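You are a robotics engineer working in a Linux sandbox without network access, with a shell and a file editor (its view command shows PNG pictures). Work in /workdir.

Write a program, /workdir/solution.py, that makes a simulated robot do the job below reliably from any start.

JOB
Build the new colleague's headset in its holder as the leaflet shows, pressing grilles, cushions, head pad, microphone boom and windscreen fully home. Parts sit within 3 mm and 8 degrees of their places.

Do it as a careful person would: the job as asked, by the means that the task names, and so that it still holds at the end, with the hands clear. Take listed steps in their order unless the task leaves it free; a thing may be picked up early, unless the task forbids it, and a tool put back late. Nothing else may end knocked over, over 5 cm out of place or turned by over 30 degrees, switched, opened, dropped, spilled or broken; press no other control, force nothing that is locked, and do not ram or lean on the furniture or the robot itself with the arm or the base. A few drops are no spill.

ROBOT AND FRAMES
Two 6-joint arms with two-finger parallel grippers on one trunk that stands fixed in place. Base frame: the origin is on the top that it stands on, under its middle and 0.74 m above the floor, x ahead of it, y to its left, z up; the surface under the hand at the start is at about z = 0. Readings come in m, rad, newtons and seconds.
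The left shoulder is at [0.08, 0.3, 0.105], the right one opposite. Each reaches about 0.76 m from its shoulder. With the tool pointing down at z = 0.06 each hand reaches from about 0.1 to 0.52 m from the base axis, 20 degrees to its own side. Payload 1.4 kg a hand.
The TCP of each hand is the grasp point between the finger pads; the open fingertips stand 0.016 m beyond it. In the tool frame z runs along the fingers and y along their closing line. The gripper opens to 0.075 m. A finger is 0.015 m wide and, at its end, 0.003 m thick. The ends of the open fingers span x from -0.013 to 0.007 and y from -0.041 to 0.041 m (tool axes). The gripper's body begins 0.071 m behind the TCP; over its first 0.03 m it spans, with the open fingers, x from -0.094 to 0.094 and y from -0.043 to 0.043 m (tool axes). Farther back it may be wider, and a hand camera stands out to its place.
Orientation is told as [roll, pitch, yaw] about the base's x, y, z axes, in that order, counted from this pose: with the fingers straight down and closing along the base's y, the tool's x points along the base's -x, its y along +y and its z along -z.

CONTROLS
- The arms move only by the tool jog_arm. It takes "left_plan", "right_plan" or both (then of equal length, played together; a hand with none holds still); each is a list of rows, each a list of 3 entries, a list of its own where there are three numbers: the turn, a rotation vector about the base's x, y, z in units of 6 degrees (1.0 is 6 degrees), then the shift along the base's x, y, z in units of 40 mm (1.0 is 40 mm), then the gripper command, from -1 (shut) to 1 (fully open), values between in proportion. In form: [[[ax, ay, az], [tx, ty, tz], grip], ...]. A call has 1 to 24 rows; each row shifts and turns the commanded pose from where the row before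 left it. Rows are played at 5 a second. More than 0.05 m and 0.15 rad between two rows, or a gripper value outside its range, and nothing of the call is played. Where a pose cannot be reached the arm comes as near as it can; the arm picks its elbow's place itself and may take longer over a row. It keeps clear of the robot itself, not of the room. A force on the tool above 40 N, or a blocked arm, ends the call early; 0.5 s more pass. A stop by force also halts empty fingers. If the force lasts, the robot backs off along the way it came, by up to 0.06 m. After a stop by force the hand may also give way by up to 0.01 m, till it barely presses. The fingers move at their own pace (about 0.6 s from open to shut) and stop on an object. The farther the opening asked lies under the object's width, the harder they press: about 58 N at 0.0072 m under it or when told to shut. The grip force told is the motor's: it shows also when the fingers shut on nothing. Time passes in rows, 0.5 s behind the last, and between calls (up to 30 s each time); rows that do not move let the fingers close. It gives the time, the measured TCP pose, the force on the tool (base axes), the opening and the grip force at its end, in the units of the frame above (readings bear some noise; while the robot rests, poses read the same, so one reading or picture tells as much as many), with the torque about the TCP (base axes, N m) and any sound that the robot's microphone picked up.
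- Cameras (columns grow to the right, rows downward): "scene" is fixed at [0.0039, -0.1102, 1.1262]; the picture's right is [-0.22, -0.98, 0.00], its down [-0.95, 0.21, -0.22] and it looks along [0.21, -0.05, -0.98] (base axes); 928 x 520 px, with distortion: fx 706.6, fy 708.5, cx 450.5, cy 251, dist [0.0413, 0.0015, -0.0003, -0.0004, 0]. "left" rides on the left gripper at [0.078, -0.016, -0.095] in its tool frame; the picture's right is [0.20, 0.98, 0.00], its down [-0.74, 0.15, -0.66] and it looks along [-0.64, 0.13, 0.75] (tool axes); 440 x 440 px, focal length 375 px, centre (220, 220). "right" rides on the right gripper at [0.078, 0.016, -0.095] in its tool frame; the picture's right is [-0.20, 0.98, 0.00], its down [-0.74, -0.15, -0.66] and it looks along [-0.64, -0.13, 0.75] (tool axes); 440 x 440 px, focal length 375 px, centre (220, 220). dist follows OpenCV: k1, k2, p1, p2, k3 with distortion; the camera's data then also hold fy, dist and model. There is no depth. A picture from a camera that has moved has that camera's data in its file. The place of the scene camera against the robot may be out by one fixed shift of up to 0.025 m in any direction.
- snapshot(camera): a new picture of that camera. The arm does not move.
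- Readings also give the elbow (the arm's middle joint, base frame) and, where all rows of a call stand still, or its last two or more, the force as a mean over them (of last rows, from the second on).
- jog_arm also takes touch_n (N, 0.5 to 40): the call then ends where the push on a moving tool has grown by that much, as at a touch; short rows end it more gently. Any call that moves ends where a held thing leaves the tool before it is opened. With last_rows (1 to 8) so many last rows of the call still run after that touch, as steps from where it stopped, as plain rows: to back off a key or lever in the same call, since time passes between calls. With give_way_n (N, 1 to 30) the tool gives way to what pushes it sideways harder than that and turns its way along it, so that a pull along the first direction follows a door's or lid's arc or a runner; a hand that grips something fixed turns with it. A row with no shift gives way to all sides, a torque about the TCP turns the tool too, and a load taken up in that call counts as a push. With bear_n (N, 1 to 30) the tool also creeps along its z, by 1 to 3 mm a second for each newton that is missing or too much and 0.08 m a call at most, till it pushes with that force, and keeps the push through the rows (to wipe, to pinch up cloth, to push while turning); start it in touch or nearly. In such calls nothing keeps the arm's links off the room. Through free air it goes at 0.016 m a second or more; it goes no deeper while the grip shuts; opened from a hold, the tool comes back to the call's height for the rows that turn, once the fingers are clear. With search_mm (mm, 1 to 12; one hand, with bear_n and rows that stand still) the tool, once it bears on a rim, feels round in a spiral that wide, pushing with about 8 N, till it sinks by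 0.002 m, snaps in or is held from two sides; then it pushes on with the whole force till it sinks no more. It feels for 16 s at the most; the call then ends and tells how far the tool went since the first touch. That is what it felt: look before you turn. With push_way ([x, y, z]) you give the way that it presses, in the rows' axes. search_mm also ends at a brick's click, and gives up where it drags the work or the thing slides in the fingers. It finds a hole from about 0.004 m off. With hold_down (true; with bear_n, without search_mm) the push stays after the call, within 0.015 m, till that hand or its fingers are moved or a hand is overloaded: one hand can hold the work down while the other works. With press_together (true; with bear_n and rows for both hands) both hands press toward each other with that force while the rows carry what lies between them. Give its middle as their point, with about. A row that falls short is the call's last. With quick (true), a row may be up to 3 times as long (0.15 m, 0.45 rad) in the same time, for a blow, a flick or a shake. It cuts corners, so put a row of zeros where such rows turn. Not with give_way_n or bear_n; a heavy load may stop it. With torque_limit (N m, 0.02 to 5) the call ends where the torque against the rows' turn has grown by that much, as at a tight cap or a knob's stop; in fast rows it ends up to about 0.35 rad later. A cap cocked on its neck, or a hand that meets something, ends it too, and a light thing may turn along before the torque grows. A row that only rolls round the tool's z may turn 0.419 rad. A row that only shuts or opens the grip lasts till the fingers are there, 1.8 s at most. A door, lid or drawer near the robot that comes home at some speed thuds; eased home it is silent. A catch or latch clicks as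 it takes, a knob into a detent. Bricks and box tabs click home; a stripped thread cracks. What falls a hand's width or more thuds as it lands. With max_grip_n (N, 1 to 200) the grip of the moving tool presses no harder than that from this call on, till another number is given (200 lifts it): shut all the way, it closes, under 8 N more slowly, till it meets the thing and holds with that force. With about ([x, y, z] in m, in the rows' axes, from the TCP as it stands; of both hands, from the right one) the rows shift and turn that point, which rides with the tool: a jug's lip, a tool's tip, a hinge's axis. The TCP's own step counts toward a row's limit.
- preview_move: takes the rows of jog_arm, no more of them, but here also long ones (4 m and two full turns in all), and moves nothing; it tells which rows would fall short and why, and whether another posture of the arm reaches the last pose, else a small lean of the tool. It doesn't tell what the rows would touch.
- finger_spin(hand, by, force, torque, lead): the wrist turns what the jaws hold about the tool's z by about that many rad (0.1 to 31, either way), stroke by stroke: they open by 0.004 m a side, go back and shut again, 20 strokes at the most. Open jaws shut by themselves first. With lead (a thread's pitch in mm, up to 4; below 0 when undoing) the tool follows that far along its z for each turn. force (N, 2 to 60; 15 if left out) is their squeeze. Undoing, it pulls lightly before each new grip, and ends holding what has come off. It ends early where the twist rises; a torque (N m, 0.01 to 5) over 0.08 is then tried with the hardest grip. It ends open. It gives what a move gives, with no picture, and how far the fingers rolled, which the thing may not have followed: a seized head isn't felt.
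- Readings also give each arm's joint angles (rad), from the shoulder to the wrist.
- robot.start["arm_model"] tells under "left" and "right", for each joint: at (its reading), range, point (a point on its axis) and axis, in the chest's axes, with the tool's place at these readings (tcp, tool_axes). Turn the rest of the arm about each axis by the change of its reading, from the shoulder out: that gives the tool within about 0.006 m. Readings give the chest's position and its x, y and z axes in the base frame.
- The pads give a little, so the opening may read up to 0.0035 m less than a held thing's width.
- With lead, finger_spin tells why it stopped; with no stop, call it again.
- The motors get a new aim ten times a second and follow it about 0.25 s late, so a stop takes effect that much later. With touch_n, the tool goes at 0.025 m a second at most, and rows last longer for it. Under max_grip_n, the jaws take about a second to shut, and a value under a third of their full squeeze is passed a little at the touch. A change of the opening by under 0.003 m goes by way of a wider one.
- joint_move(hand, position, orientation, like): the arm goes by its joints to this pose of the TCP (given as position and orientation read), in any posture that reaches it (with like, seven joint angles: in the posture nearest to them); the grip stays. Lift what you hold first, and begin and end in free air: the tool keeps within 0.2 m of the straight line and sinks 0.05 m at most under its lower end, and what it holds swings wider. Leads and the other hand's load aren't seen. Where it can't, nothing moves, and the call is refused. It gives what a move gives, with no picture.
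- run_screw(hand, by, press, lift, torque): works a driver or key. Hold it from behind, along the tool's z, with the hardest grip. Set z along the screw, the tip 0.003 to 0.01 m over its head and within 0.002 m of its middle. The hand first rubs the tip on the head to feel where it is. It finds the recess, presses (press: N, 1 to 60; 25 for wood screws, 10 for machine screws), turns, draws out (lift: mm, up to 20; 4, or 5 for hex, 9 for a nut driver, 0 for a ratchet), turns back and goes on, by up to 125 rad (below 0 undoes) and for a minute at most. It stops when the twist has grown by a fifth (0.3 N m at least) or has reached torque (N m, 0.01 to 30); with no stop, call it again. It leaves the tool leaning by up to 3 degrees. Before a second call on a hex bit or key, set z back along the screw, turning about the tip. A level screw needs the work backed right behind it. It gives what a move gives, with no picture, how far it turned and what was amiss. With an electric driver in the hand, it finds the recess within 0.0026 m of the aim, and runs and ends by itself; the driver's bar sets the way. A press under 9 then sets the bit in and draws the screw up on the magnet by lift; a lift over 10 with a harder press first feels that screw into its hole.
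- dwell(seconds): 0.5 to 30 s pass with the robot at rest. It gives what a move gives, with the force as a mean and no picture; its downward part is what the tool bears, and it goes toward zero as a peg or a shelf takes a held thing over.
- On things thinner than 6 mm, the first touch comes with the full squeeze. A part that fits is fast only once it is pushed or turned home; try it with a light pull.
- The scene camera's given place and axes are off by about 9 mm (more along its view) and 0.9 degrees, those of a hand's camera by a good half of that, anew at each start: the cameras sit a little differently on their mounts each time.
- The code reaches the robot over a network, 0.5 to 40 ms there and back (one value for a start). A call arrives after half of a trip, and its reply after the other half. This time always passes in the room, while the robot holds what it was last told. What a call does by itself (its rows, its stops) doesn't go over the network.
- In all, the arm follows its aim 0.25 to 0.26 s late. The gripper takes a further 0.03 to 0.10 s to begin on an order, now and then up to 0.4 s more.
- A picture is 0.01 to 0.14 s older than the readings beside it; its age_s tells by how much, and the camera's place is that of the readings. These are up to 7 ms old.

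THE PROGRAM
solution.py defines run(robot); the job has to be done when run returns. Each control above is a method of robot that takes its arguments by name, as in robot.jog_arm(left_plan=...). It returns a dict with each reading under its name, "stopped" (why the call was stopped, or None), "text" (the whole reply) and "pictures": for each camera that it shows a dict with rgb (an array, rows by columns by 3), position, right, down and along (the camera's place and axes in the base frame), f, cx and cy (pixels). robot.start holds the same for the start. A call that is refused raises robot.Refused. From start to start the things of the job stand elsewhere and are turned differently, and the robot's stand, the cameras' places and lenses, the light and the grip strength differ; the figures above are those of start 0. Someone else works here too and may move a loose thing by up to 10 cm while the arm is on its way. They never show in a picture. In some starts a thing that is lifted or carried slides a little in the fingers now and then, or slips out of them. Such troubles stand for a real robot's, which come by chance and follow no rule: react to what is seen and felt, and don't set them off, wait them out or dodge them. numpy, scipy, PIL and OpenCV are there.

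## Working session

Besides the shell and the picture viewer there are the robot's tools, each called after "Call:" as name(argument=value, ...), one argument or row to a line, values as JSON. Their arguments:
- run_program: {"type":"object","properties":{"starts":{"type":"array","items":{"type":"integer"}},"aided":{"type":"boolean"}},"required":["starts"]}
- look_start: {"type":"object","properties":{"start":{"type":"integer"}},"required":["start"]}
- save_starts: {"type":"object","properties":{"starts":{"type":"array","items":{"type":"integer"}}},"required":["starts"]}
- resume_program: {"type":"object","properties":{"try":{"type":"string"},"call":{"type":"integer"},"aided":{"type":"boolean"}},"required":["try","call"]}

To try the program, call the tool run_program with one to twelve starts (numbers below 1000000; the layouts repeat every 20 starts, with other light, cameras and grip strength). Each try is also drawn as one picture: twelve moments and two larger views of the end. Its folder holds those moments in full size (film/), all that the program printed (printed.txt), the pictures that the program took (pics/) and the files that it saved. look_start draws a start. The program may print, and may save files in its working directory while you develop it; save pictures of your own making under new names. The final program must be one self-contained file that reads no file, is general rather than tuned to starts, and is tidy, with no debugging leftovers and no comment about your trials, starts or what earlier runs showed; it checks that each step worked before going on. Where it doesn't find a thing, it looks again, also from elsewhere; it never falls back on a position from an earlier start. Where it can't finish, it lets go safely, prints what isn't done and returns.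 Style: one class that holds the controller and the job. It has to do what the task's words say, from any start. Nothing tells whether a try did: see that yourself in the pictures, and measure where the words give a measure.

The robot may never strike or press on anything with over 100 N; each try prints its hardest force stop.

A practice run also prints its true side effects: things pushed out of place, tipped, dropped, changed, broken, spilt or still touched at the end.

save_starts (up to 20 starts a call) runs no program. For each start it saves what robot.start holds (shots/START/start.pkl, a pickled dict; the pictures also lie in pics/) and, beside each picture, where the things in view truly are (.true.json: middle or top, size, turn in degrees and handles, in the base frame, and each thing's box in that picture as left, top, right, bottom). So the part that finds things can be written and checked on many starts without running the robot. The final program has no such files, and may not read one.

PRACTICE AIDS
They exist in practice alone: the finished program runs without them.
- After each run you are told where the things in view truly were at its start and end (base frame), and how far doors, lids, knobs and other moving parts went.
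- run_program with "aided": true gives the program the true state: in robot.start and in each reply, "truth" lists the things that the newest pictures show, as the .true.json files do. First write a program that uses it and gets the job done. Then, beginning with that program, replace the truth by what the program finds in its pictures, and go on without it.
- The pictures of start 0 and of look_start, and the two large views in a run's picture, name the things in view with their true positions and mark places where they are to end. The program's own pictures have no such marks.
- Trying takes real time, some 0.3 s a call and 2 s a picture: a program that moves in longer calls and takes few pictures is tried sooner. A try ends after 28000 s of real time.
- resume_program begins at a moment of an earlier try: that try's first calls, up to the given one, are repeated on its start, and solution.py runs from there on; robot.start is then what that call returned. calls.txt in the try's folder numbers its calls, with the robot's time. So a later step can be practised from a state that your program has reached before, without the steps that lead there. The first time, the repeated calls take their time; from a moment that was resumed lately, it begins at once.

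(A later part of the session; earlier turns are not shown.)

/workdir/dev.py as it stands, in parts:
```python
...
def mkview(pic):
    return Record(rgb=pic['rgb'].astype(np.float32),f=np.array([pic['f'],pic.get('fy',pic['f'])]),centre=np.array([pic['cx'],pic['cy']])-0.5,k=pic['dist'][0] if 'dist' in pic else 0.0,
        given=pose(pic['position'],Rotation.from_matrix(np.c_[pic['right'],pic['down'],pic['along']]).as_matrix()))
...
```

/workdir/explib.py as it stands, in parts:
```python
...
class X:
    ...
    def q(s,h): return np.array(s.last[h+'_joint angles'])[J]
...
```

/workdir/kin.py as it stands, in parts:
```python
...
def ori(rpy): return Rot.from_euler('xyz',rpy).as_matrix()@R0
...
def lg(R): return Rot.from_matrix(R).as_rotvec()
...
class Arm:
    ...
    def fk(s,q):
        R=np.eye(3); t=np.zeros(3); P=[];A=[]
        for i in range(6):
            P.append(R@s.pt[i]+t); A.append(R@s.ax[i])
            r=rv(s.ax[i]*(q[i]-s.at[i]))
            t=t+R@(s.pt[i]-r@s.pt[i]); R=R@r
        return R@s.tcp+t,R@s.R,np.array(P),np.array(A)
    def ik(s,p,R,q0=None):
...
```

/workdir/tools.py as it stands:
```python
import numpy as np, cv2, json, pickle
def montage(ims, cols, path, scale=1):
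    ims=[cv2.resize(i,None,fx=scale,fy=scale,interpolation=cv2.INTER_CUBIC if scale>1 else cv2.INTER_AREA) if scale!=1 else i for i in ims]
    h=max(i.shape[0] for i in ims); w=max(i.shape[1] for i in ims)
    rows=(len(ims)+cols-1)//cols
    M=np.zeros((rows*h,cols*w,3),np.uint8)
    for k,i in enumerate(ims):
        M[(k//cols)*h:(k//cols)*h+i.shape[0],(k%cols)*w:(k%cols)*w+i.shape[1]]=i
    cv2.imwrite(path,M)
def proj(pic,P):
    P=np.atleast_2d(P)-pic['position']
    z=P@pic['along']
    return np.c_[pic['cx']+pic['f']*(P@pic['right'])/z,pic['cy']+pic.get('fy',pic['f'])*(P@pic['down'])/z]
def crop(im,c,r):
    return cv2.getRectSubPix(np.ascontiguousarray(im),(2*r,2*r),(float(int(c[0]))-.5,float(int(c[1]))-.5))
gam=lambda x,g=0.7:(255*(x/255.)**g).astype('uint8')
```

View /workdir/v/a.png

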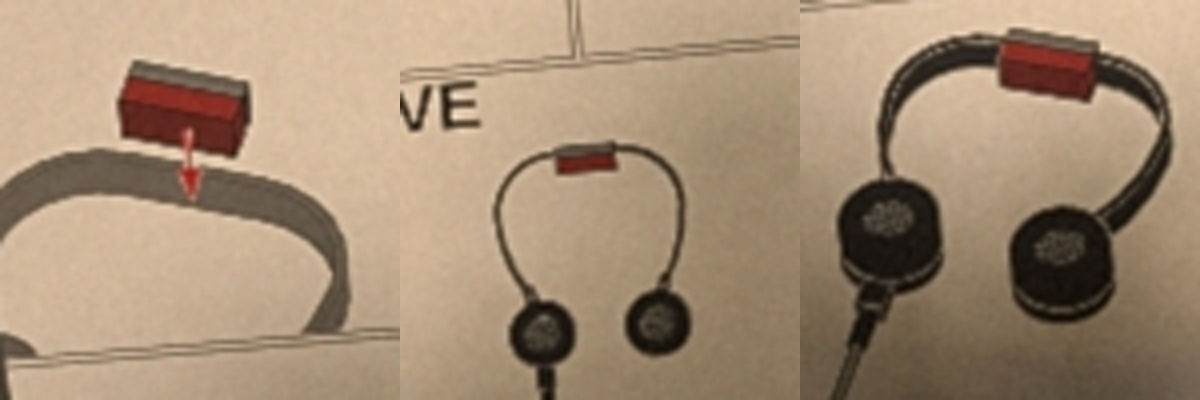

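```bash
cd /workdir; cat ba0.py; python -c "
import pickle,numpy as np,kin
np.set_printoptions(precision=4,suppress=True,linewidth=200)
for s in (0,5):
  st=pickle.load(open(f'shots/{s}/start.pkl','rb'))
  print(st['chest position'],st['chest axes'])
  for h in ('right',):
    m=st['arm_model'][h]
    for k in m: print(k,np.array(m[k]).tolist())
print([pickle.load(open(f'shots/{s}/start.pkl','rb'))['chest position'] for s in range(20)])
D=pickle.load(open('runs/005_start0/log.pkl','rb'))
for l in D['log'][::5]:
    h=l['h'];A=kin.Arm(D['start'],h); q=np.array(l['state'][h+'_joint angles'])[kin.J]; p,R,_,_=A.fk(q)
    print(h,q,(p-l['state'][h+'_position'])*1000,kin.lg(R@kin.ori(l['state'][h+'_orientation']).T)*1000)
print({k:(v if k!='rgb' else 0) for k,v in l['pic'].items()}); print(l['state'])
"
```

```text
from tools import *; from kin import *
from scipy.optimize import least_squares
np.set_printoptions(precision=4,suppress=True,linewidth=200)
D=pickle.load(open('runs/004_start0/log.pkl','rb')); L=D['log']; A=Arm(D['start'],'right')
obs=[]
for k,l in enumerate(L):
    im=cv2.GaussianBlur(l['pic']['rgb'].astype(np.float32),(0,0),1.0)+8
    r,g,b=np.log(im).transpose(2,0,1)
    for j,(m,P) in enumerate(((b-r,[0.272,-0.148,0.033]),(g-np.maximum(r,b),[0.272,-0.052,0.033]))):
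        u=proj(l['pic'],P)[0]
        n,lab,st,c=cv2.connectedComponentsWithStats((m>(0.3 if j==0 else 0.14)).astype('uint8'))
        cand=[i for i in range(1,n) if 15<st[i,4]<400 and np.linalg.norm(c[i]-u)<40]
        if cand:
            i=max(cand,key=lambda i:st[i,4]); obs.append((k,j,c[i])); 
print(len(obs))
cam=np.array([0.078,0.016,-0.095])
def campose(l,x):
    s=l['state']; q=np.array(s['right_joint angles'])[J]
    p0,Ra,_,_=A.fk(q); p1,Rb,_,_=A.fk(q+x[:6])
    pic=l['pic']; C=np.c_[pic['right'],pic['down'],pic['along']]
    c=cam; Cr=Rot.from_matrix(np.array([[-0.2018,0.9794,0],[-0.7395,-0.1524,-0.6557],[-0.6422,-0.1323,0.755]]).T).as_matrix()
    return p1+Rb@(c+x[6:9]), Rb@Cr@rv(x[9:12])
def res(x):
    o=[]
    for k,j,u in obs:
        p,C=campose(L[k],x); P=np.array([x[12],-0.1+(j-.5)*x[13],x[14]]); v=C.T@(P-p)
        o+=list(219.5+375.4*v[:2]/v[2]-u)
    return np.r_[o,x[:6]/0.03,x[6:9]/0.004,x[9:12]/0.006,(x[14]-0.033)/0.001]
x=np.r_[np.zeros(12),0.272,0.096,0.033]
r=least_squares(res,x,loss='soft_l1',f_scale=2); print(r.x); 
for o,e in zip(obs,r.fun[:2*len(obs)].reshape(-1,2)): print(o[0],o[1],e.round(1),end='; ')
pickle.dump([campose(l,r.x) for l in L],open('poses0.pkl','wb'))
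[0.0, -0.0, 0.1051] [[1.0, 0.0, 0.0], [0.0, 1.0, 0.0], [0.0, 0.0, 1.0]]
at [0.0082, 0.45256, 0.0, 1.28334, 1.43047, 1.56364, 0.00803]
range [[-2.58309, 3.01942], [-1.53589, 2.05949], [0.0, 0.0], [0.03491, 3.05433], [-1.53589, 1.53589], [0.03491, 3.10669], [-2.05949, 2.05949]]
point [[0.06, -0.3, -0.0409], [0.08, -0.2998, 0.0], [0.08, -0.2998, 0.0], [0.1955, -0.2989, 0.2374], [0.447, -0.2968, 0.2563], [0.4846, -0.2965, 0.1814], [0.4443, -0.2966, 0.1471]]
axis [[0.0, 0.0, 1.0], [-0.0083, 1.0, 0.0], [0.0, 0.0, 0.0], [-0.0083, 1.0, 0.0], [-0.0083, 1.0, 0.0], [-0.9997, -0.0083, 0.0248], [-0.0249, 0.007, -0.9997]]
slides [False, False, False, False, False, False, False]
tcp [0.397, -0.2957, 0.0172]
tool_axes [[-0.9997, -0.0002, 0.0249], [0.0, 1.0, 0.007], [-0.0249, 0.007, -0.9997]]
[-0.0002, 0.0001, 0.105] [[1.0, 0.0, 0.0], [0.0, 1.0, 0.0], [0.0, 0.0, 1.0]]
at [-0.00209, 0.44768, 0.0, 1.28404, 1.42942, 1.56643, -0.00087]
range [[-2.58309, 3.01942], [-1.53589, 2.05949], [0.0, 0.0], [0.03491, 3.05433], [-1.53589, 1.53589], [0.03491, 3.10669], [-2.05949, 2.05949]]
point [[0.06, -0.3, -0.0409], [0.08, -0.3, 0.0], [0.08, -0.3, 0.0], [0.1943, -0.3003, 0.238], [0.4457, -0.3008, 0.258], [0.4838, -0.3009, 0.1832], [0.4436, -0.3007, 0.1487]]
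axis [[0.0, 0.0, 1.0], [0.0021, 1.0, 0.0], [0.0, 0.0, 0.0], [0.0021, 1.0, 0.0], [0.0021, 1.0, 0.0], [-0.9998, 0.0021, 0.0197], [-0.0197, 0.0043, -0.9998]]
slides [False, False, False, False, False, False, False]
tcp [0.397, -0.3, 0.0186]
tool_axes [[-0.9998, 0.0013, 0.0197], [0.0014, 1.0, 0.0043], [-0.0197, 0.0043, -0.9998]]
[[0.0, -0.0, 0.1051], [0.0, 0.0, 0.1051], [-0.0002, -0.0001, 0.1051], [0.0, -0.0, 0.1049], [-0.0001, 0.0, 0.105], [-0.0002, 0.0001, 0.105], [0.0001, -0.0, 0.105], [-0.0, -0.0002, 0.105], [-0.0001, -0.0, 0.105], [0.0002, 0.0001, 0.105], [0.0, 0.0002, 0.105], [-0.0, -0.0001, 0.1049], [-0.0001, 0.0002, 0.1049], [-0.0001, 0.0001, 0.105], [0.0, 0.0001, 0.105], [-0.0002, 0.0001, 0.105], [-0.0002, -0.0001, 0.105], [0.0001, -0.0, 0.105], [0.0001, 0.0001, 0.1048], [-0.0001, -0.0001, 0.1052]]
left [0.394 0.333 1.826 1.269 1.567 0.016] [-0.1737 -0.1714  0.0995] [1.082  0.1806 1.418 ]
left [ 0.138 -0.012  2.11   1.124  1.272 -1.847] [-0.2024 -0.1283  0.0281] [ 0.3933  1.1549 -1.687 ]
right [-0.18   0.086  2.021  0.848  1.808  0.925] [-0.1009 -0.296  -0.4312] [-0.9976  0.989  -0.1414]
left [0.051 0.265 1.801 1.14  1.864 1.785] [-0.3621 -0.2225  0.2222] [ 0.0941 -0.2012  0.1595]
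left [ 1.62  -0.279  2.363  0.899  1.813  0.998] [-0.2696 -0.0182  0.1686] [-1.4456  0.2877 -0.4065]
left [ 0.941 -0.161  2.304  1.26   1.566  0.031] [-0.1464  0.4268  0.1198] [ 1.5666  0.5341 -2.0394]
right [ 0.56  -0.22   2.32   1.272  1.562  0.028] [-0.0123  0.0117 -0.0937] [-1.2778 -1.1808 -0.3437]
left [ 1.009 -0.63   2.522  1.133  1.621  0.325] [ 0.0708 -0.0833  0.0926] [1.2217 1.1004 0.3295]
left [ 0.445  0.161  1.92   1.129  1.271 -1.808] [0.0527 0.1901 0.1692] [ 1.506  -0.9292 -0.1452]
right [-0.218  0.73   1.08   1.381  1.868  1.724] [0.2887 0.5052 0.0556] [1.3313 0.9428 1.662 ]
{'position': array([ 0.5454, -0.3131,  0.1236]), 'right': array([ 0.846 , -0.5304,  0.0553]), 'down': array([-0.3209, -0.4234,  0.8472]), 'along': array([-0.426 , -0.7345, -0.5284]), 'f': 375.4, 'cx': 220.0, 'cy': 220.0, 'age_s': 0.038, 'rgb': 0}
{'stopped': None, 't': 126.2, 'left_position': [0.3039, 0.1216, 0.1006], 'left_orientation': [-0.007, -0.006, -0.639], 'left_ft_force': [-0.1, 0.6, -0.2], 'left_wrist_torque': [0.01, 0.0, 0.02], 'left_gripper_width': 0.075, 'left_gripper_force': 0.1, 'left_joint angles': [0.63, 0.281, 0.0, 1.6, 1.255, 1.564, -0.009], 'left_elbow': [0.135, 0.245, 0.3588], 'right_position': [0.4906, -0.4032, 0.0562], 'right_orientation': [-0.003, -0.302, -1.936], 'right_ft_force': [-1.1, 1.2, -0.3], 'right_wrist_torque': [0.01, -0.05, 0.09], 'right_gripper_width': 0.075, 'right_gripper_force': 0.0, 'right_joint angles': [-0.218, 0.73, 0.0, 1.08, 1.381, 1.868, 1.724], 'right_elbow': [0.2508, -0.343, 0.3021], "right joints allow a turn about the tool's z of": [0.175, -0.873], 'chest position': [0.0, -0.0, 0.1051], 'chest axes': [[1.0, 0.0, 0.0], [0.0, 1.0, 0.0], [0.0, 0.0, 1.0]], 'truth': [{'name': 'radio board', 'centre': [0.294, 0.209, 0.006], 'size': [0.024, 0.016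, 0.011], 'yaw': 70.0, 'tilt': 0, 'foot_top_z': [0.0, 0.011]}, {'name': 'headset battery', 'centre': [0.373, -0.406, 0.006], 'size': [0.025, 0.013, 0.011], 'yaw': 91.0, 'tilt': 0, 'foot_top_z': [0.0, 0.011]}, {'name': 'speaker', 'centre': [0.373, 0.339, 0.006], 'size': [0.036, 0.036, 0.011], 'yaw': 99.0, 'tilt': 0, 'foot_top_z': [0.0, 0.011]}, {'name': 'speaker', 'centre': [0.272, -0.261, 0.006], 'size': [0.036, 0.036, 0.011], 'yaw': 34.0, 'tilt': 0, 'foot_top_z': [0.0, 0.011]}, {'name': 'speaker grille', 'centre': [0.101, 0.068, 0.005], 'size': [0.051, 0.051, 0.01], 'yaw': 65.0, 'tilt': 0, 'foot_top_z': [0.0, 0.01]}, {'name': 'ear cushion', 'centre': [0.139, 0.199, 0.013], 'size': [0.058, 0.058, 0.026], 'yaw': -45.0, 'tilt': 0, 'foot_top_z': [0.0, 0.026]}, {'name': 'speaker grille', 'centre': [0.243, -0.574, 0.005], 'size': [0.051, 0.051, 0.01], 'yaw': -105.0, 'tilt': 0, 'foot_top_z': [0.0, 0.01]}, {'name': 'ear cushion', 'centre': [0.135, -0.112, 0.013], 'size': [0.058, 0.058, 0.026], 'yaw': -117.0, 'tilt': 0, 'foot_top_z': [0.0, 0.026]}, {'name': 'head pad', 'centre': [0.168, -0.237, 0.012], 'size': [0.052, 0.023, 0.024], 'yaw': -25.0, 'tilt': 0, 'foot_top_z': [0.0, 0.024]}, {'name': 'microphone boom', 'centre': [0.302, 0.12, 0.006], 'size': [0.012, 0.012, 0.129], 'yaw': 36.0, 'tilt': 90, 'foot_top_z': [-0.002, 0.013]}, {'name': 'foam windscreen', 'centre': [0.467, -0.447, 0.011], 'size': [0.023, 0.023, 0.03], 'yaw': 38.0, 'tilt': 90, 'foot_top_z': [-0.004, 0.026]}, {'name': 'headset frame', 'centre': [0.334, -0.1, 0.041], 'size': [0.165, 0.202, 0.022], 'yaw': -90.0, 'tilt': 0, 'foot_top_z': [0.03, 0.052]}, {'name': 'leaflet', 'centre': [0.576, -0.127, 0.133], 'size': [0.42, 0.193, 0.265], 'yaw': -85.0, 'tilt': 0, 'foot_top_z': [0.0, 0.265]}]}
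```

```bash
cd /workdir
cat > t.py <<'E'
from dev import *
rows={}
for s in range(20):
    st=pickle.load(open(f'shots/{s}/start.pkl','rb')); v=mkview(st['pictures']['scene']); tr=json.load(open(f'shots/{s}/pics/000_scene.true.json'))['things']
    for t in tr:
        if 'box' not in t or t['name'] in('leaflet','headset frame'): continue
        b=t['box']; c=((b[0]+b[2])/2,(b[1]+b[3])/2); r=int(v.f[0]*0.05/np.linalg.norm(v.given[:3,3]-t['centre']))
        rows.setdefault(t['name'],{}).setdefault(s,cv2.resize(crop(st['pictures']['scene']['rgb'][...,::-1],c,r),(66,66),interpolation=cv2.INTER_CUBIC))
montage([rows[n].get(s,np.zeros((66,66,3),np.uint8)) for n in rows for s in range(20)],20,'v/a.png')
E
rm -f v/a.png; python t.py
```

```text
(no output)
```

View /workdir/v/a.png

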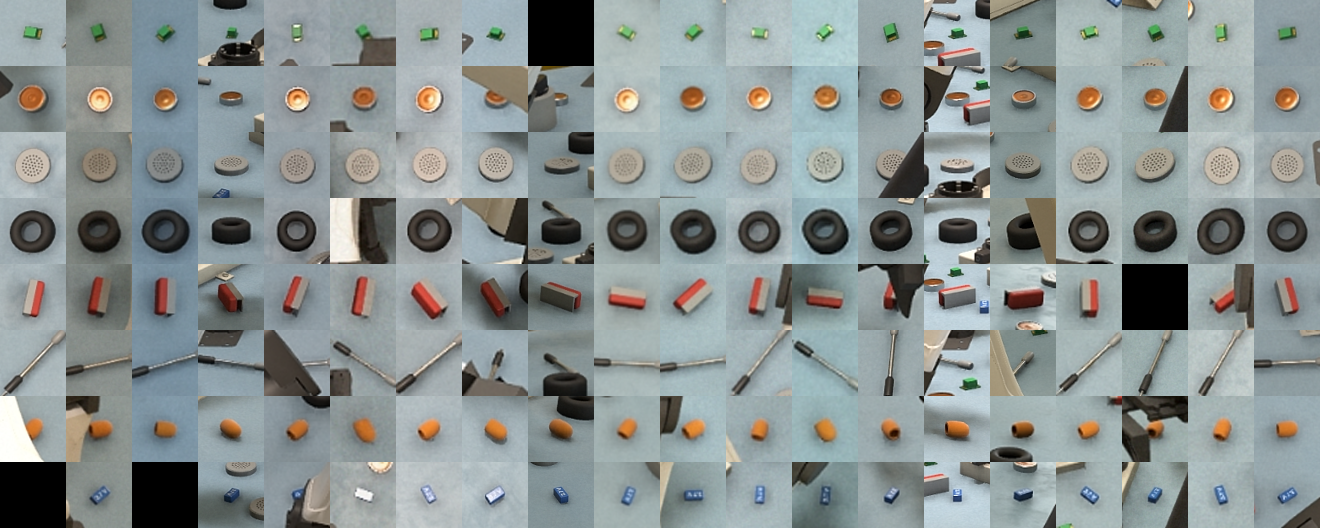

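```bash
cd /workdir; cat > solution.py <<'E'
import sys; sys.path.insert(0,'/workdir')
from explib import *
def run(robot):
    x=X(robot); h='right'; A=x.arm[h]; rng=np.random.default_rng(0)
    P=np.array([0.28,-0.2,0.10]); o=[0,0,0.5]
    x.last=robot.joint_move(hand=h,position=list(P),orientation=o)
    a0=A.ik(P,ori(o),x.q(h))[0]; aim=a0.copy()
    def play(aims):
        nonlocal aim
        rows=[]
        for a in aims:
            p0,R0_,_,_=A.fk(aim); p1,R1,_,_=A.fk(a); aim=np.array(a)
            rows.append([list(lg(R1@R0_.T)/np.radians(6)),list((p1-p0)/0.04),1])
        x.last=robot.jog_arm(right_plan=rows)
        return (aim-x.q(h))*1000
    b=np.array([4,13,9,5,6,7])*1e-3; sg=np.array([1,1,-1,1,1,1])
    M={'fast1':lambda g:[g-sg*(2*b+.015)]*3+[g,g],
       'ramp4':lambda g:[g-sg*(2*b+.02)]*3+[g-sg*(2*b+.02)*k for k in(.75,.5,.25,0,0)],
       'ramp10':lambda g:[g-sg*(2*b+.02)]*3+[g-sg*(2*b+.02)*k for k in np.linspace(.9,0,10)]+[g],
       'dith2':lambda g:[g+sg*b*k*(-1)**(i) for i,k in enumerate(np.linspace(4,1,10)) for _ in (0,1)]+[g,g],
       'dith1':lambda g:[g+sg*b*k*(-1)**(i) for i,k in enumerate(np.linspace(7,1,20))]+[g,g]}
    for n,f in M.items():
        E=np.array([play(f(a0+rng.normal(0,.008,6))) for k in range(10)])
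        q1=x.q(h); x.last=robot.dwell(seconds=2)
        print(n,'mean',E.mean(0).round(1),'sd',E.std(0).round(1),'creep',((x.q(h)-q1)*1000).round())
    play([a0-sg*0.05]*4)
    E=np.array([play([a0+sg*(-0.05+0.003*k)]) for k in range(1,15)]+[play([a0+sg*(-0.008-0.003*k)]) for k in range(1,22)])
    for j in range(6): print(j,' '.join('%d'%round(v) for v in E[:,j]*sg[j]))
E
```

```text
(no output)
```

Call:
run_program(
  starts=[0,1],
)

```text
start 0: the program crashed; ended at 130 s after 46 calls; force stops 0; side effects: none; picture: runs/010_start0/film.png
truly, at the start (base frame, m): radio board middle [0.294, 0.209, 0.006], turned 70.0 degrees; headset battery middle [0.373, -0.406, 0.006], turned 91.0 degrees; speaker middle [0.373, 0.339, 0.006], turned 99.0 degrees; speaker middle [0.272, -0.261, 0.006], turned 34.0 degrees; speaker grille middle [0.101, 0.068, 0.005], turned 65.0 degrees; ear cushion middle [0.139, 0.199, 0.013], turned -45.0 degrees; speaker grille middle [0.243, -0.574, 0.005], turned -105.0 degrees; ear cushion middle [0.135, -0.112, 0.013], turned -117.0 degrees; head pad middle [0.168, -0.237, 0.012], turned -25.0 degrees; microphone boom middle [0.302, 0.12, 0.006], turned 36.0 degrees; foam windscreen middle [0.467, -0.447, 0.011], turned 38.0 degrees; headset frame middle [0.334, -0.1, 0.041], turned -90.0 degrees; leaflet middle [0.567, -0.124, 0.133], turned -88.0 degrees
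truly, at the end (base frame, m): radio board middle [0.294, 0.209, 0.006], turned 70.0 degrees; headset battery middle [0.373, -0.406, 0.006], turned 91.0 degrees; speaker middle [0.373, 0.339, 0.006], turned 99.0 degrees; speaker middle [0.272, -0.261, 0.006], turned 34.0 degrees; speaker grille middle [0.101, 0.068, 0.005], turned 65.0 degrees; ear cushion middle [0.139, 0.199, 0.013], turned -45.0 degrees; speaker grille middle [0.243, -0.574, 0.005], turned -105.0 degrees; ear cushion middle [0.135, -0.112, 0.013], turned -117.0 degrees; head pad middle [0.168, -0.237, 0.012], turned -25.0 degrees; microphone boom middle [0.302, 0.12, 0.006], turned 36.0 degrees; foam windscreen middle [0.467, -0.447, 0.011], turned 38.0 degrees; headset frame middle [0.334, -0.1, 0.041], turned -90.0 degrees; leaflet middle [0.567, -0.124, 0.133], turned -88.0 degrees
fast1 mean [ 4.4  7.5 -7.9  3.5  3.8  5.8] sd [2.1 3.4 2.9 2.5 1.7 1.7] creep [ 0.  0.  0.  0. -2.  0.]
ramp4 mean [ 6.2  8.  -9.2  5.2  7.   8.5] sd [1.8 2.6 3.2 2.9 1.8 2.4] creep [0. 0. 0. 0. 0. 0.]
ramp10 mean [  0.   13.6 -14.1   7.3   6.8   2.4] sd [4.2 3.3 2.6 1.9 2.3 3.8] creep [0. 0. 0. 0. 0. 0.]
dith2 mean [-10.4   7.3 -13.1   5.4  -0.1  -8.1] sd [1.4 2.  1.9 1.5 1.8 3. ] creep [0. 0. 0. 0. 0. 0.]
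Traceback (most recent call last):
  File "solution.py", line 23, in run
    E=np.array([play(f(a0+rng.normal(0,.008,6))) for k in range(10)])
                ~~~~^^^^^^^^^^^^^^^^^^^^^^^^^^^^
  File "solution.py", line 14, in play
    x.last=robot.jog_arm(right_plan=rows)
           ~~~~~~~~~~~~~^^^^^^^^^^^^^^^^^
Refused: row 2 steps farther than a row can; nothing moved

start 1: the program crashed; ended at 131 s after 46 calls; force stops 0; side effects: none; picture: runs/010_start1/film.png
truly, at the start (base frame, m): radio board middle [0.369, 0.24, 0.006], turned -172.0 degrees; headset battery middle [0.117, -0.436, 0.006], turned -67.0 degrees; speaker middle [0.105, -0.049, 0.006], turned -25.0 degrees; speaker middle [0.382, -0.357, 0.006], turned -172.0 degrees; speaker grille middle [0.326, 0.024, 0.005], turned 168.0 degrees; ear cushion middle [0.534, 0.11, 0.013], turned 172.0 degrees; speaker grille middle [0.181, -0.111, 0.005], turned -117.0 degrees; ear cushion middle [0.555, -0.494, 0.013], turned -7.0 degrees; head pad middle [0.214, -0.294, 0.012], turned 150.0 degrees; microphone boom middle [0.269, 0.148, 0.006], turned -2.0 degrees; foam windscreen middle [0.239, -0.469, 0.011], turned -7.0 degrees; headset frame middle [0.334, -0.15, 0.041], turned -90.0 degrees; leaflet middle [0.573, -0.183, 0.133], turned -88.0 degrees
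truly, at the end (base frame, m): radio board middle [0.369, 0.24, 0.006], turned -172.0 degrees; headset battery middle [0.117, -0.436, 0.006], turned -67.0 degrees; speaker middle [0.105, -0.049, 0.006], turned -25.0 degrees; speaker grille middle [0.326, 0.024, 0.005], turned 168.0 degrees; ear cushion middle [0.534, 0.11, 0.013], turned 172.0 degrees; speaker grille middle [0.181, -0.111, 0.005], turned -117.0 degrees; ear cushion middle [0.555, -0.494, 0.013], turned -7.0 degrees; head pad middle [0.214, -0.294, 0.012], turned 150.0 degrees; microphone boom middle [0.269, 0.148, 0.006], turned -2.0 degrees; headset frame middle [0.334, -0.15, 0.041], turned -90.0 degrees; leaflet middle [0.573, -0.183, 0.133], turned -88.0 degrees
fast1 mean [ 1.6  8.1 -9.2  4.5  2.3  3.3] sd [2.1 3.8 5.2 3.3 1.5 2.1] creep [ 0.  2. -2.  0.  0.  0.]
ramp4 mean [  2.6  10.5 -11.6   7.3   4.2   5.7] sd [2.3 1.8 1.8 2.3 2.3 2.5] creep [0. 0. 0. 0. 0. 0.]
ramp10 mean [ -2.   13.1 -15.5   8.4   4.9   1.3] sd [3.8 2.6 2.8 2.  3.1 4.3] creep [0. 0. 0. 0. 0. 0.]
dith2 mean [ -9.4   7.5 -13.1   6.5   1.4  -8.3] sd [1.1 1.7 2.3 2.  1.4 2.1] creep [0. 0. 0. 0. 0. 0.]
Traceback (most recent call last):
  File "solution.py", line 23, in run
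    E=np.array([play(f(a0+rng.normal(0,.008,6))) for k in range(10)])
                ~~~~^^^^^^^^^^^^^^^^^^^^^^^^^^^^
  File "solution.py", line 14, in play
    x.last=robot.jog_arm(right_plan=rows)
           ~~~~~~~~~~~~~^^^^^^^^^^^^^^^^^
Refused: row 2 steps farther than a row can; nothing moved
```

```bash
cd /workdir; sed -n '1,6p;24,27p' runs/010_start0/calls.txt | cut -c1-900
```

```text
1 1.1 s joint_move
2 2.6 s jog_arm
3 4.1 s jog_arm
4 5.7 s jog_arm
5 7.2 s jog_arm
6 8.7 s jog_arm
24 45.7 s jog_arm
25 49.0 s jog_arm
26 52.3 s jog_arm
27 55.6 s jog_arm
```

```bash
cd /workdir; cat > solution.py <<'E'
import sys; sys.path.insert(0,'/workdir')
from explib import *
def run(robot):
    x=X(robot); h='right'; A=x.arm[h]; rng=np.random.default_rng(0)
    P=np.array([0.28,-0.2,0.10]); o=[0,0,0.5]
    x.last=robot.joint_move(hand=h,position=list(P),orientation=o)
    a0=A.ik(P,ori(o),x.q(h))[0]; aim=a0.copy()
    def play(aims):
        nonlocal aim
        rows=[]
        for a in aims:
            p0,R0_,_,_=A.fk(aim); p1,R1,_,_=A.fk(a); aim=np.array(a)
            rows.append([list(lg(R1@R0_.T)/np.radians(6)),list((p1-p0)/0.04),1])
        x.last=robot.jog_arm(right_plan=rows)
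        return (aim-x.q(h))*1000
    b=np.array([4,13,9,5,6,7])*1e-3; sg=np.array([1,1,-1,1,1,1])
    M={'ramp4':lambda g:[g-sg*(2*b+.02)]*3+[g-sg*(2*b+.02)*k for k in(.75,.5,.25,0,0)],
       'ramp10':lambda g:[g-sg*(2*b+.02)]*3+[g-sg*(2*b+.02)*k for k in np.linspace(.9,0,10)]+[g]}
    for n in ('ramp4','ramp10','ramp4'):
        for k in range(4): print(n,play(M[n](a0)).round().astype(int))
    print(x.last['text'][:900])
    play([a0-sg*0.03]*4)
    E=np.array([play([a0+sg*(-0.03+0.003*k)]) for k in range(1,12)]+[play([a0+sg*(0.003-0.003*k)]) for k in range(1,22)])
    for j in range(6): print(j,' '.join('%d'%round(v) for v in E[:,j]*sg[j]))
    print(play(M['ramp4'](a0)).round())
E
```

```text
(no output)
```

Call:
run_program(
  starts=[0],
)

```text
start 0: the program ran to its end; ended at 57 s after 47 calls; force stops 0; side effects: none; picture: runs/011_start0/film.png
truly, at the start (base frame, m): radio board middle [0.294, 0.209, 0.006], turned 70.0 degrees; headset battery middle [0.373, -0.406, 0.006], turned 91.0 degrees; speaker middle [0.373, 0.339, 0.006], turned 99.0 degrees; speaker middle [0.272, -0.261, 0.006], turned 34.0 degrees; speaker grille middle [0.101, 0.068, 0.005], turned 65.0 degrees; ear cushion middle [0.139, 0.199, 0.013], turned -45.0 degrees; speaker grille middle [0.243, -0.574, 0.005], turned -105.0 degrees; ear cushion middle [0.135, -0.112, 0.013], turned -117.0 degrees; head pad middle [0.168, -0.237, 0.012], turned -25.0 degrees; microphone boom middle [0.302, 0.12, 0.006], turned 36.0 degrees; foam windscreen middle [0.467, -0.447, 0.011], turned 38.0 degrees; headset frame middle [0.334, -0.1, 0.041], turned -90.0 degrees; leaflet middle [0.567, -0.124, 0.133], turned -88.0 degrees
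truly, at the end (base frame, m): radio board middle [0.294, 0.209, 0.006], turned 70.0 degrees; headset battery middle [0.373, -0.406, 0.006], turned 91.0 degrees; speaker middle [0.373, 0.339, 0.006], turned 99.0 degrees; speaker middle [0.272, -0.261, 0.006], turned 34.0 degrees; speaker grille middle [0.101, 0.068, 0.005], turned 65.0 degrees; ear cushion middle [0.139, 0.199, 0.013], turned -45.0 degrees; speaker grille middle [0.243, -0.574, 0.005], turned -105.0 degrees; ear cushion middle [0.135, -0.112, 0.013], turned -117.0 degrees; head pad middle [0.168, -0.237, 0.012], turned -25.0 degrees; microphone boom middle [0.302, 0.12, 0.006], turned 36.0 degrees; foam windscreen middle [0.467, -0.447, 0.011], turned 38.0 degrees; headset frame middle [0.334, -0.1, 0.041], turned -90.0 degrees; leaflet middle [0.567, -0.124, 0.133], turned -88.0 degrees
ramp4 [ 5  6 -7  5  7  6]
ramp4 [ 3 10 -7  7  7  8]
ramp4 [ 7  8 -6  2  9  4]
ramp4 [  5  15 -14   8   7   8]
ramp10 [  5  12 -11   5  11  10]
ramp10 [  5  17 -14  10   9  10]
ramp10 [ 5 10 -9  5  9  6]
ramp10 [ -4  13 -11   7   4   1]
ramp4 [ 0 10 -9  5  5  1]
ramp4 [  2  17 -16  10   7   4]
ramp4 [ 3  8 -6  5  9  1]
ramp4 [ -4  13 -13   8   5  -3]
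t: 31.3
left_position: [0.3976, 0.2957, 0.1194]
left_orientation: [-0.005, 0.012, -0.002]
left_ft_force: [-0.6, -0.2, 0.7]
left_wrist_torque: [0.04, -0.04, -0.01]
left_gripper_width: 0.075
left_gripper_force: 0.0
left_joint angles: [0.009, 0.442, 0.0, 1.307, 1.405, 1.566, 0.007]
left_elbow: [0.1928, 0.299, 0.344]
right_position: [0.2778, -0.1991, 0.0997]
right_orientation: [0.005, -0.009, 0.499]
right_ft_force: [-1.2, -1.0, -0.2]
right_wrist_torque: [0.01, -0.02, -0.01]
right_gripper_width: 0.075
right_gripper_force: 0.1
right_joint angles: [0.442, 0.044, 0.0, 1.88, 1.21, 1.566, -0.059]
right_elbow: [0.0879, -0.2868, 0.3689]
right joints allow a turn about the tool's z of: [2.269, -2.094]
chest position: [0.0, -0.0, 0.1051]
chest axes: [[1.0, 0.0, 0.0], [0.0, 1.0, 0.0], [0.0, 0.0, 1.0]]
0 -8 -8 -4 -1 -1 2 1 -1 0 3 -2 -4 -5 -6 -9 -7 -6 -9 -11 -10 -10 -7 -10 -10 -11 -9 -12 -11 -13 -16 -10 -13
1 -5 -2 1 4 7 10 13 7 10 13 11 8 5 2 -1 -4 -3 -5 -6 -2 -5 -6 -9 -9 -12 -4 -7 -1 -4 -9 -7 -10
2 -2 1 4 7 8 11 12 5 8 11 7 4 1 -2 -3 -6 -2 -4 -7 -1 -4 -7 -10 -11 -9 -7 -10 -6 -9 -12 -8 -7
3 -1 0 3 6 6 9 8 4 7 10 5 3 0 -3 -4 -7 -1 -4 -7 -2 -5 -8 -11 -7 -8 -6 -9 -5 -6 -9 -5 -6
4 -2 -1 2 5 4 7 9 3 6 9 3 2 -1 -1 -2 -5 1 -2 -5 -3 -6 0 -3 -4 -7 -7 -10 -4 -7 -10 -4 -7
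5 -9 -6 -3 0 2 5 6 4 5 8 -5 -8 -11 -5 -8 -8 -5 -8 -10 -11 -10 -10 -13 -14 -15 -15 -18 -11 -14 -17 -13 -14
[-2. 10. -9.  7.  7.  1.]
```

```bash
cd /workdir
cat > t.py <<'E'
import json,numpy as np
for s in range(20):
    T={}
    for c in ('scene','left','right'):
        for t in json.load(open(f'shots/{s}/pics/000_{c}.true.json'))['things']: T[(t['name'],tuple(t['centre']))]=t
    o=[]
    for t in T.values():
        x,y,_=t['centre']; r=np.hypot(x-.06,abs(y)-.3)
        if t['name'] in('leaflet','headset frame'): o.append('[%s %.2f %.2f %d]'%(t['name'][:2],x,y,t['yaw']))
        elif r>.5 or r<.15 or np.hypot(x,y)<.09: o.append('%s(%.2f,%.2f) r=%.2f y%d'%(t['name'].split()[-1],x,y,r,t['yaw']))
    print(s,len(T),'; '.join(o))
E
python t.py
```

```text
0 13 cushion(0.14,0.20) r=0.13 y-45; pad(0.17,-0.24) r=0.13 y-25; [he 0.33 -0.10 -90]; [le 0.57 -0.12 -88]
1 13 battery(0.12,-0.44) r=0.15 y-67; cushion(0.53,0.11) r=0.51 y172; cushion(0.56,-0.49) r=0.53 y-7; [he 0.33 -0.15 -90]; [le 0.57 -0.18 -88]
2 13 cushion(0.18,0.21) r=0.15 y101; [le 0.57 -0.28 -91]; [he 0.33 -0.15 -90]
3 13 speaker(0.62,-0.33) r=0.56 y98; cushion(0.57,-0.24) r=0.51 y-96; windscreen(0.72,-0.22) r=0.66 y6; [he 0.38 -0.12 -45]; [le 0.56 0.04 -44]
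4 13 board(0.12,0.17) r=0.14 y-33; battery(0.13,-0.36) r=0.09 y68; [he 0.33 -0.10 -90]; [le 0.59 -0.10 -90]
5 13 board(0.76,0.40) r=0.71 y-150; speaker(0.79,0.32) r=0.73 y-172; boom(0.60,0.24) r=0.55 y-37; windscreen(0.16,-0.23) r=0.12 y-70; [he 0.38 0.12 -135]; [le 0.56 -0.06 -135]
6 13 pad(0.65,-0.50) r=0.63 y-139; windscreen(0.65,-0.41) r=0.60 y43; [le 0.53 0.06 -42]; [he 0.38 -0.12 -45]
7 12 board(0.12,-0.18) r=0.13 y-170; battery(0.54,-0.53) r=0.53 y63; speaker(0.58,-0.19) r=0.53 y90; windscreen(0.57,-0.41) r=0.53 y81; [he 0.38 -0.12 -45]; [le 0.56 0.06 -45]
8 12 cushion(0.71,-0.20) r=0.66 y102; windscreen(0.67,-0.28) r=0.61 y22; [he 0.38 -0.12 -45]; [le 0.56 0.06 -45]
9 13 grille(0.62,0.55) r=0.62 y-89; cushion(0.55,0.16) r=0.51 y119; pad(0.17,0.21) r=0.14 y-159; boom(0.58,0.39) r=0.53 y-63; [le 0.56 -0.06 -135]; [he 0.38 0.12 -135]
10 12 speaker(0.16,-0.27) r=0.10 y141; grille(0.14,0.21) r=0.12 y-69; [le 0.52 -0.15 -94]; [he 0.28 -0.15 -90]
11 11 battery(0.19,-0.30) r=0.13 y131
12 13 [he 0.33 -0.20 -90]; [le 0.58 -0.20 -88]
13 13 board(0.12,0.17) r=0.15 y170; cushion(0.52,-0.56) r=0.53 y-25; pad(0.55,-0.43) r=0.51 y134; windscreen(0.68,-0.28) r=0.62 y84; [he 0.38 -0.12 -45]; [le 0.49 0.10 -45]
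14 13 speaker(0.69,-0.15) r=0.64 y-3; [he 0.31 -0.05 -45]; [le 0.54 0.07 -47]
15 12 [he 0.33 -0.20 -90]
16 11 board(0.16,-0.24) r=0.11 y-88; battery(0.20,-0.29) r=0.14 y-145
17 12 speaker(0.56,-0.21) r=0.51 y143; cushion(0.77,-0.28) r=0.71 y35; windscreen(0.66,-0.42) r=0.61 y37; [he 0.38 -0.12 -45]; [le 0.56 0.06 -45]
18 12 speaker(0.18,-0.36) r=0.14 y-168; [he 0.33 -0.20 -90]
19 12 board(0.15,0.23) r=0.11 y-84; speaker(0.50,-0.60) r=0.53 y105; grille(0.06,-0.16) r=0.14 y-114; [he 0.28 -0.20 -90]
```

```bash
cd /workdir
python -c "
import pickle,numpy as np
for s in range(20):
    st=pickle.load(open(f'shots/{s}/start.pkl','rb')); p=st['pictures']['scene']; print(s,p['position'].round(2),round(p['f']),p['rgb'].shape[:2],np.round(st['left_position'],2),np.round(st['right_position'],2))
"; rm -f v/a.png; python -c "
from tools import *
montage([cv2.resize(cv2.imread(f'shots/{s}/pics/000_scene.png'),(640,360)) for s in (3,5,8,14)],2,'v/a.png')"
```

```text
0 [ 0.   -0.11  1.13] 707 (520, 928) [0.4  0.3  0.12] [ 0.4  -0.3   0.12]
1 [-0.12  0.05  1.11] 707 (520, 928) [0.39 0.3  0.12] [ 0.4  -0.3   0.12]
2 [ 0.   -0.24  1.09] 603 (520, 928) [0.4  0.3  0.12] [ 0.4  -0.3   0.12]
3 [ 0.32 -1.03  0.44] 707 (520, 928) [0.4  0.3  0.12] [ 0.4  -0.3   0.12]
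4 [-0.12  0.21  1.37] 671 (520, 928) [0.39 0.3  0.12] [ 0.19 -0.53  0.12]
5 [0.03 0.16 1.08] 464 (520, 928) [0.4  0.3  0.12] [ 0.4  -0.3   0.12]
6 [ 0.05 -0.3   1.1 ] 540 (520, 928) [0.4  0.3  0.12] [ 0.19 -0.63  0.12]
7 [ 0.61 -0.77  0.81] 512 (520, 928) [0.4  0.3  0.12] [ 0.4  -0.3   0.12]
8 [ 0.38 -1.06  0.35] 707 (520, 928) [0.4  0.3  0.12] [ 0.4  -0.3   0.12]
9 [0.15 0.66 1.43] 707 (520, 928) [0.19 0.63 0.12] [ 0.4  -0.3   0.13]
10 [-0.17 -0.16  1.03] 614 (520, 928) [0.4  0.3  0.13] [ 0.4  -0.3   0.13]
11 [-0.16  0.07  1.41] 707 (520, 928) [0.4  0.3  0.11] [ 0.19 -0.63  0.12]
12 [-0.04 -0.42  1.13] 456 (520, 928) [0.4  0.3  0.12] [ 0.4  -0.3   0.12]
13 [-0.29  0.19  0.74] 566 (520, 928) [0.4  0.3  0.12] [ 0.4  -0.3   0.12]
14 [ 0.24 -0.99  0.34] 707 (520, 928) [0.4  0.3  0.12] [ 0.4  -0.3   0.12]
15 [-0.29  0.53  0.48] 707 (520, 928) [0.4  0.3  0.11] [ 0.19 -0.63  0.12]
16 [-0.3  -0.03  1.37] 707 (520, 928) [0.4  0.3  0.12] [ 0.19 -0.63  0.12]
17 [-0.38  0.19  0.7 ] 704 (520, 928) [0.4  0.3  0.12] [ 0.4  -0.3   0.12]
18 [0.03 0.03 1.12] 590 (520, 928) [0.4  0.3  0.12] [ 0.19 -0.63  0.12]
19 [-0.06 -0.17  1.16] 707 (520, 928) [0.4  0.3  0.12] [ 0.19 -0.63  0.12]
```

View /workdir/v/a.png

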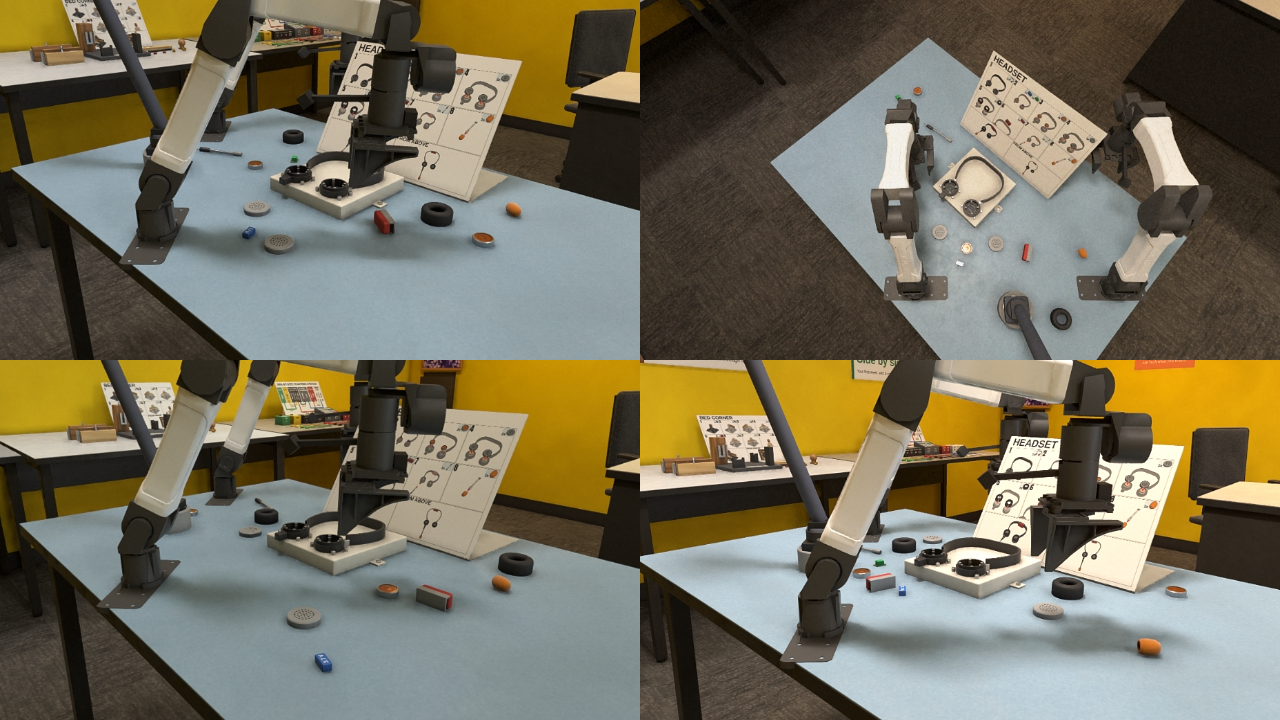

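```bash
cd /workdir
cat > t.py <<'E'
from dev import *
def feat(rgb):
    r,g,b=np.log(cv2.GaussianBlur(rgb,(0,0),0.8)+6).transpose(2,0,1)
    F=np.dstack([r-b,g-(r+b)/2,(r+g+b)/3]); S=F[::4,::4].reshape(-1,3); S=S[S[:,2]>3.9]
    ref=np.median(S[S[:,0]<np.percentile(S[:,0],15)],0)
    for _ in range(3): ref=np.median(S[(abs(S-ref)<(.1,.05,.7)).all(1)],0)
    return F-ref,ref
ims=[]
L=pickle.load(open('runs/005_start0/log.pkl','rb'))['log']
P=[pickle.load(open(f'shots/{s}/start.pkl','rb'))['pictures']['scene']['rgb'][40:480,200:640] for s in (1,5,8,10)]+[L[k]['pic']['rgb'] for k in (12,16,22,40)]
for p in P:
    F,ref=feat(p.astype(np.float32)); print(ref)
    ims+=[p[...,::-1],cv2.applyColorMap(np.uint8(np.clip((F[...,0]+.4)/1.2*255,0,255)),cv2.COLORMAP_JET)]
montage(ims,4,'v/a.png',0.68)
E
rm -f v/a.png; python t.py
```

```text
[-0.007  0.037  4.966]
[-0.069  0.025  5.118]
[-0.126  0.045  4.999]
[-0.111  0.045  5.228]
[-0.08   0.041  4.947]
[-0.079  0.043  4.902]
[-0.1    0.042  5.029]
[-0.066  0.048  4.657]
```

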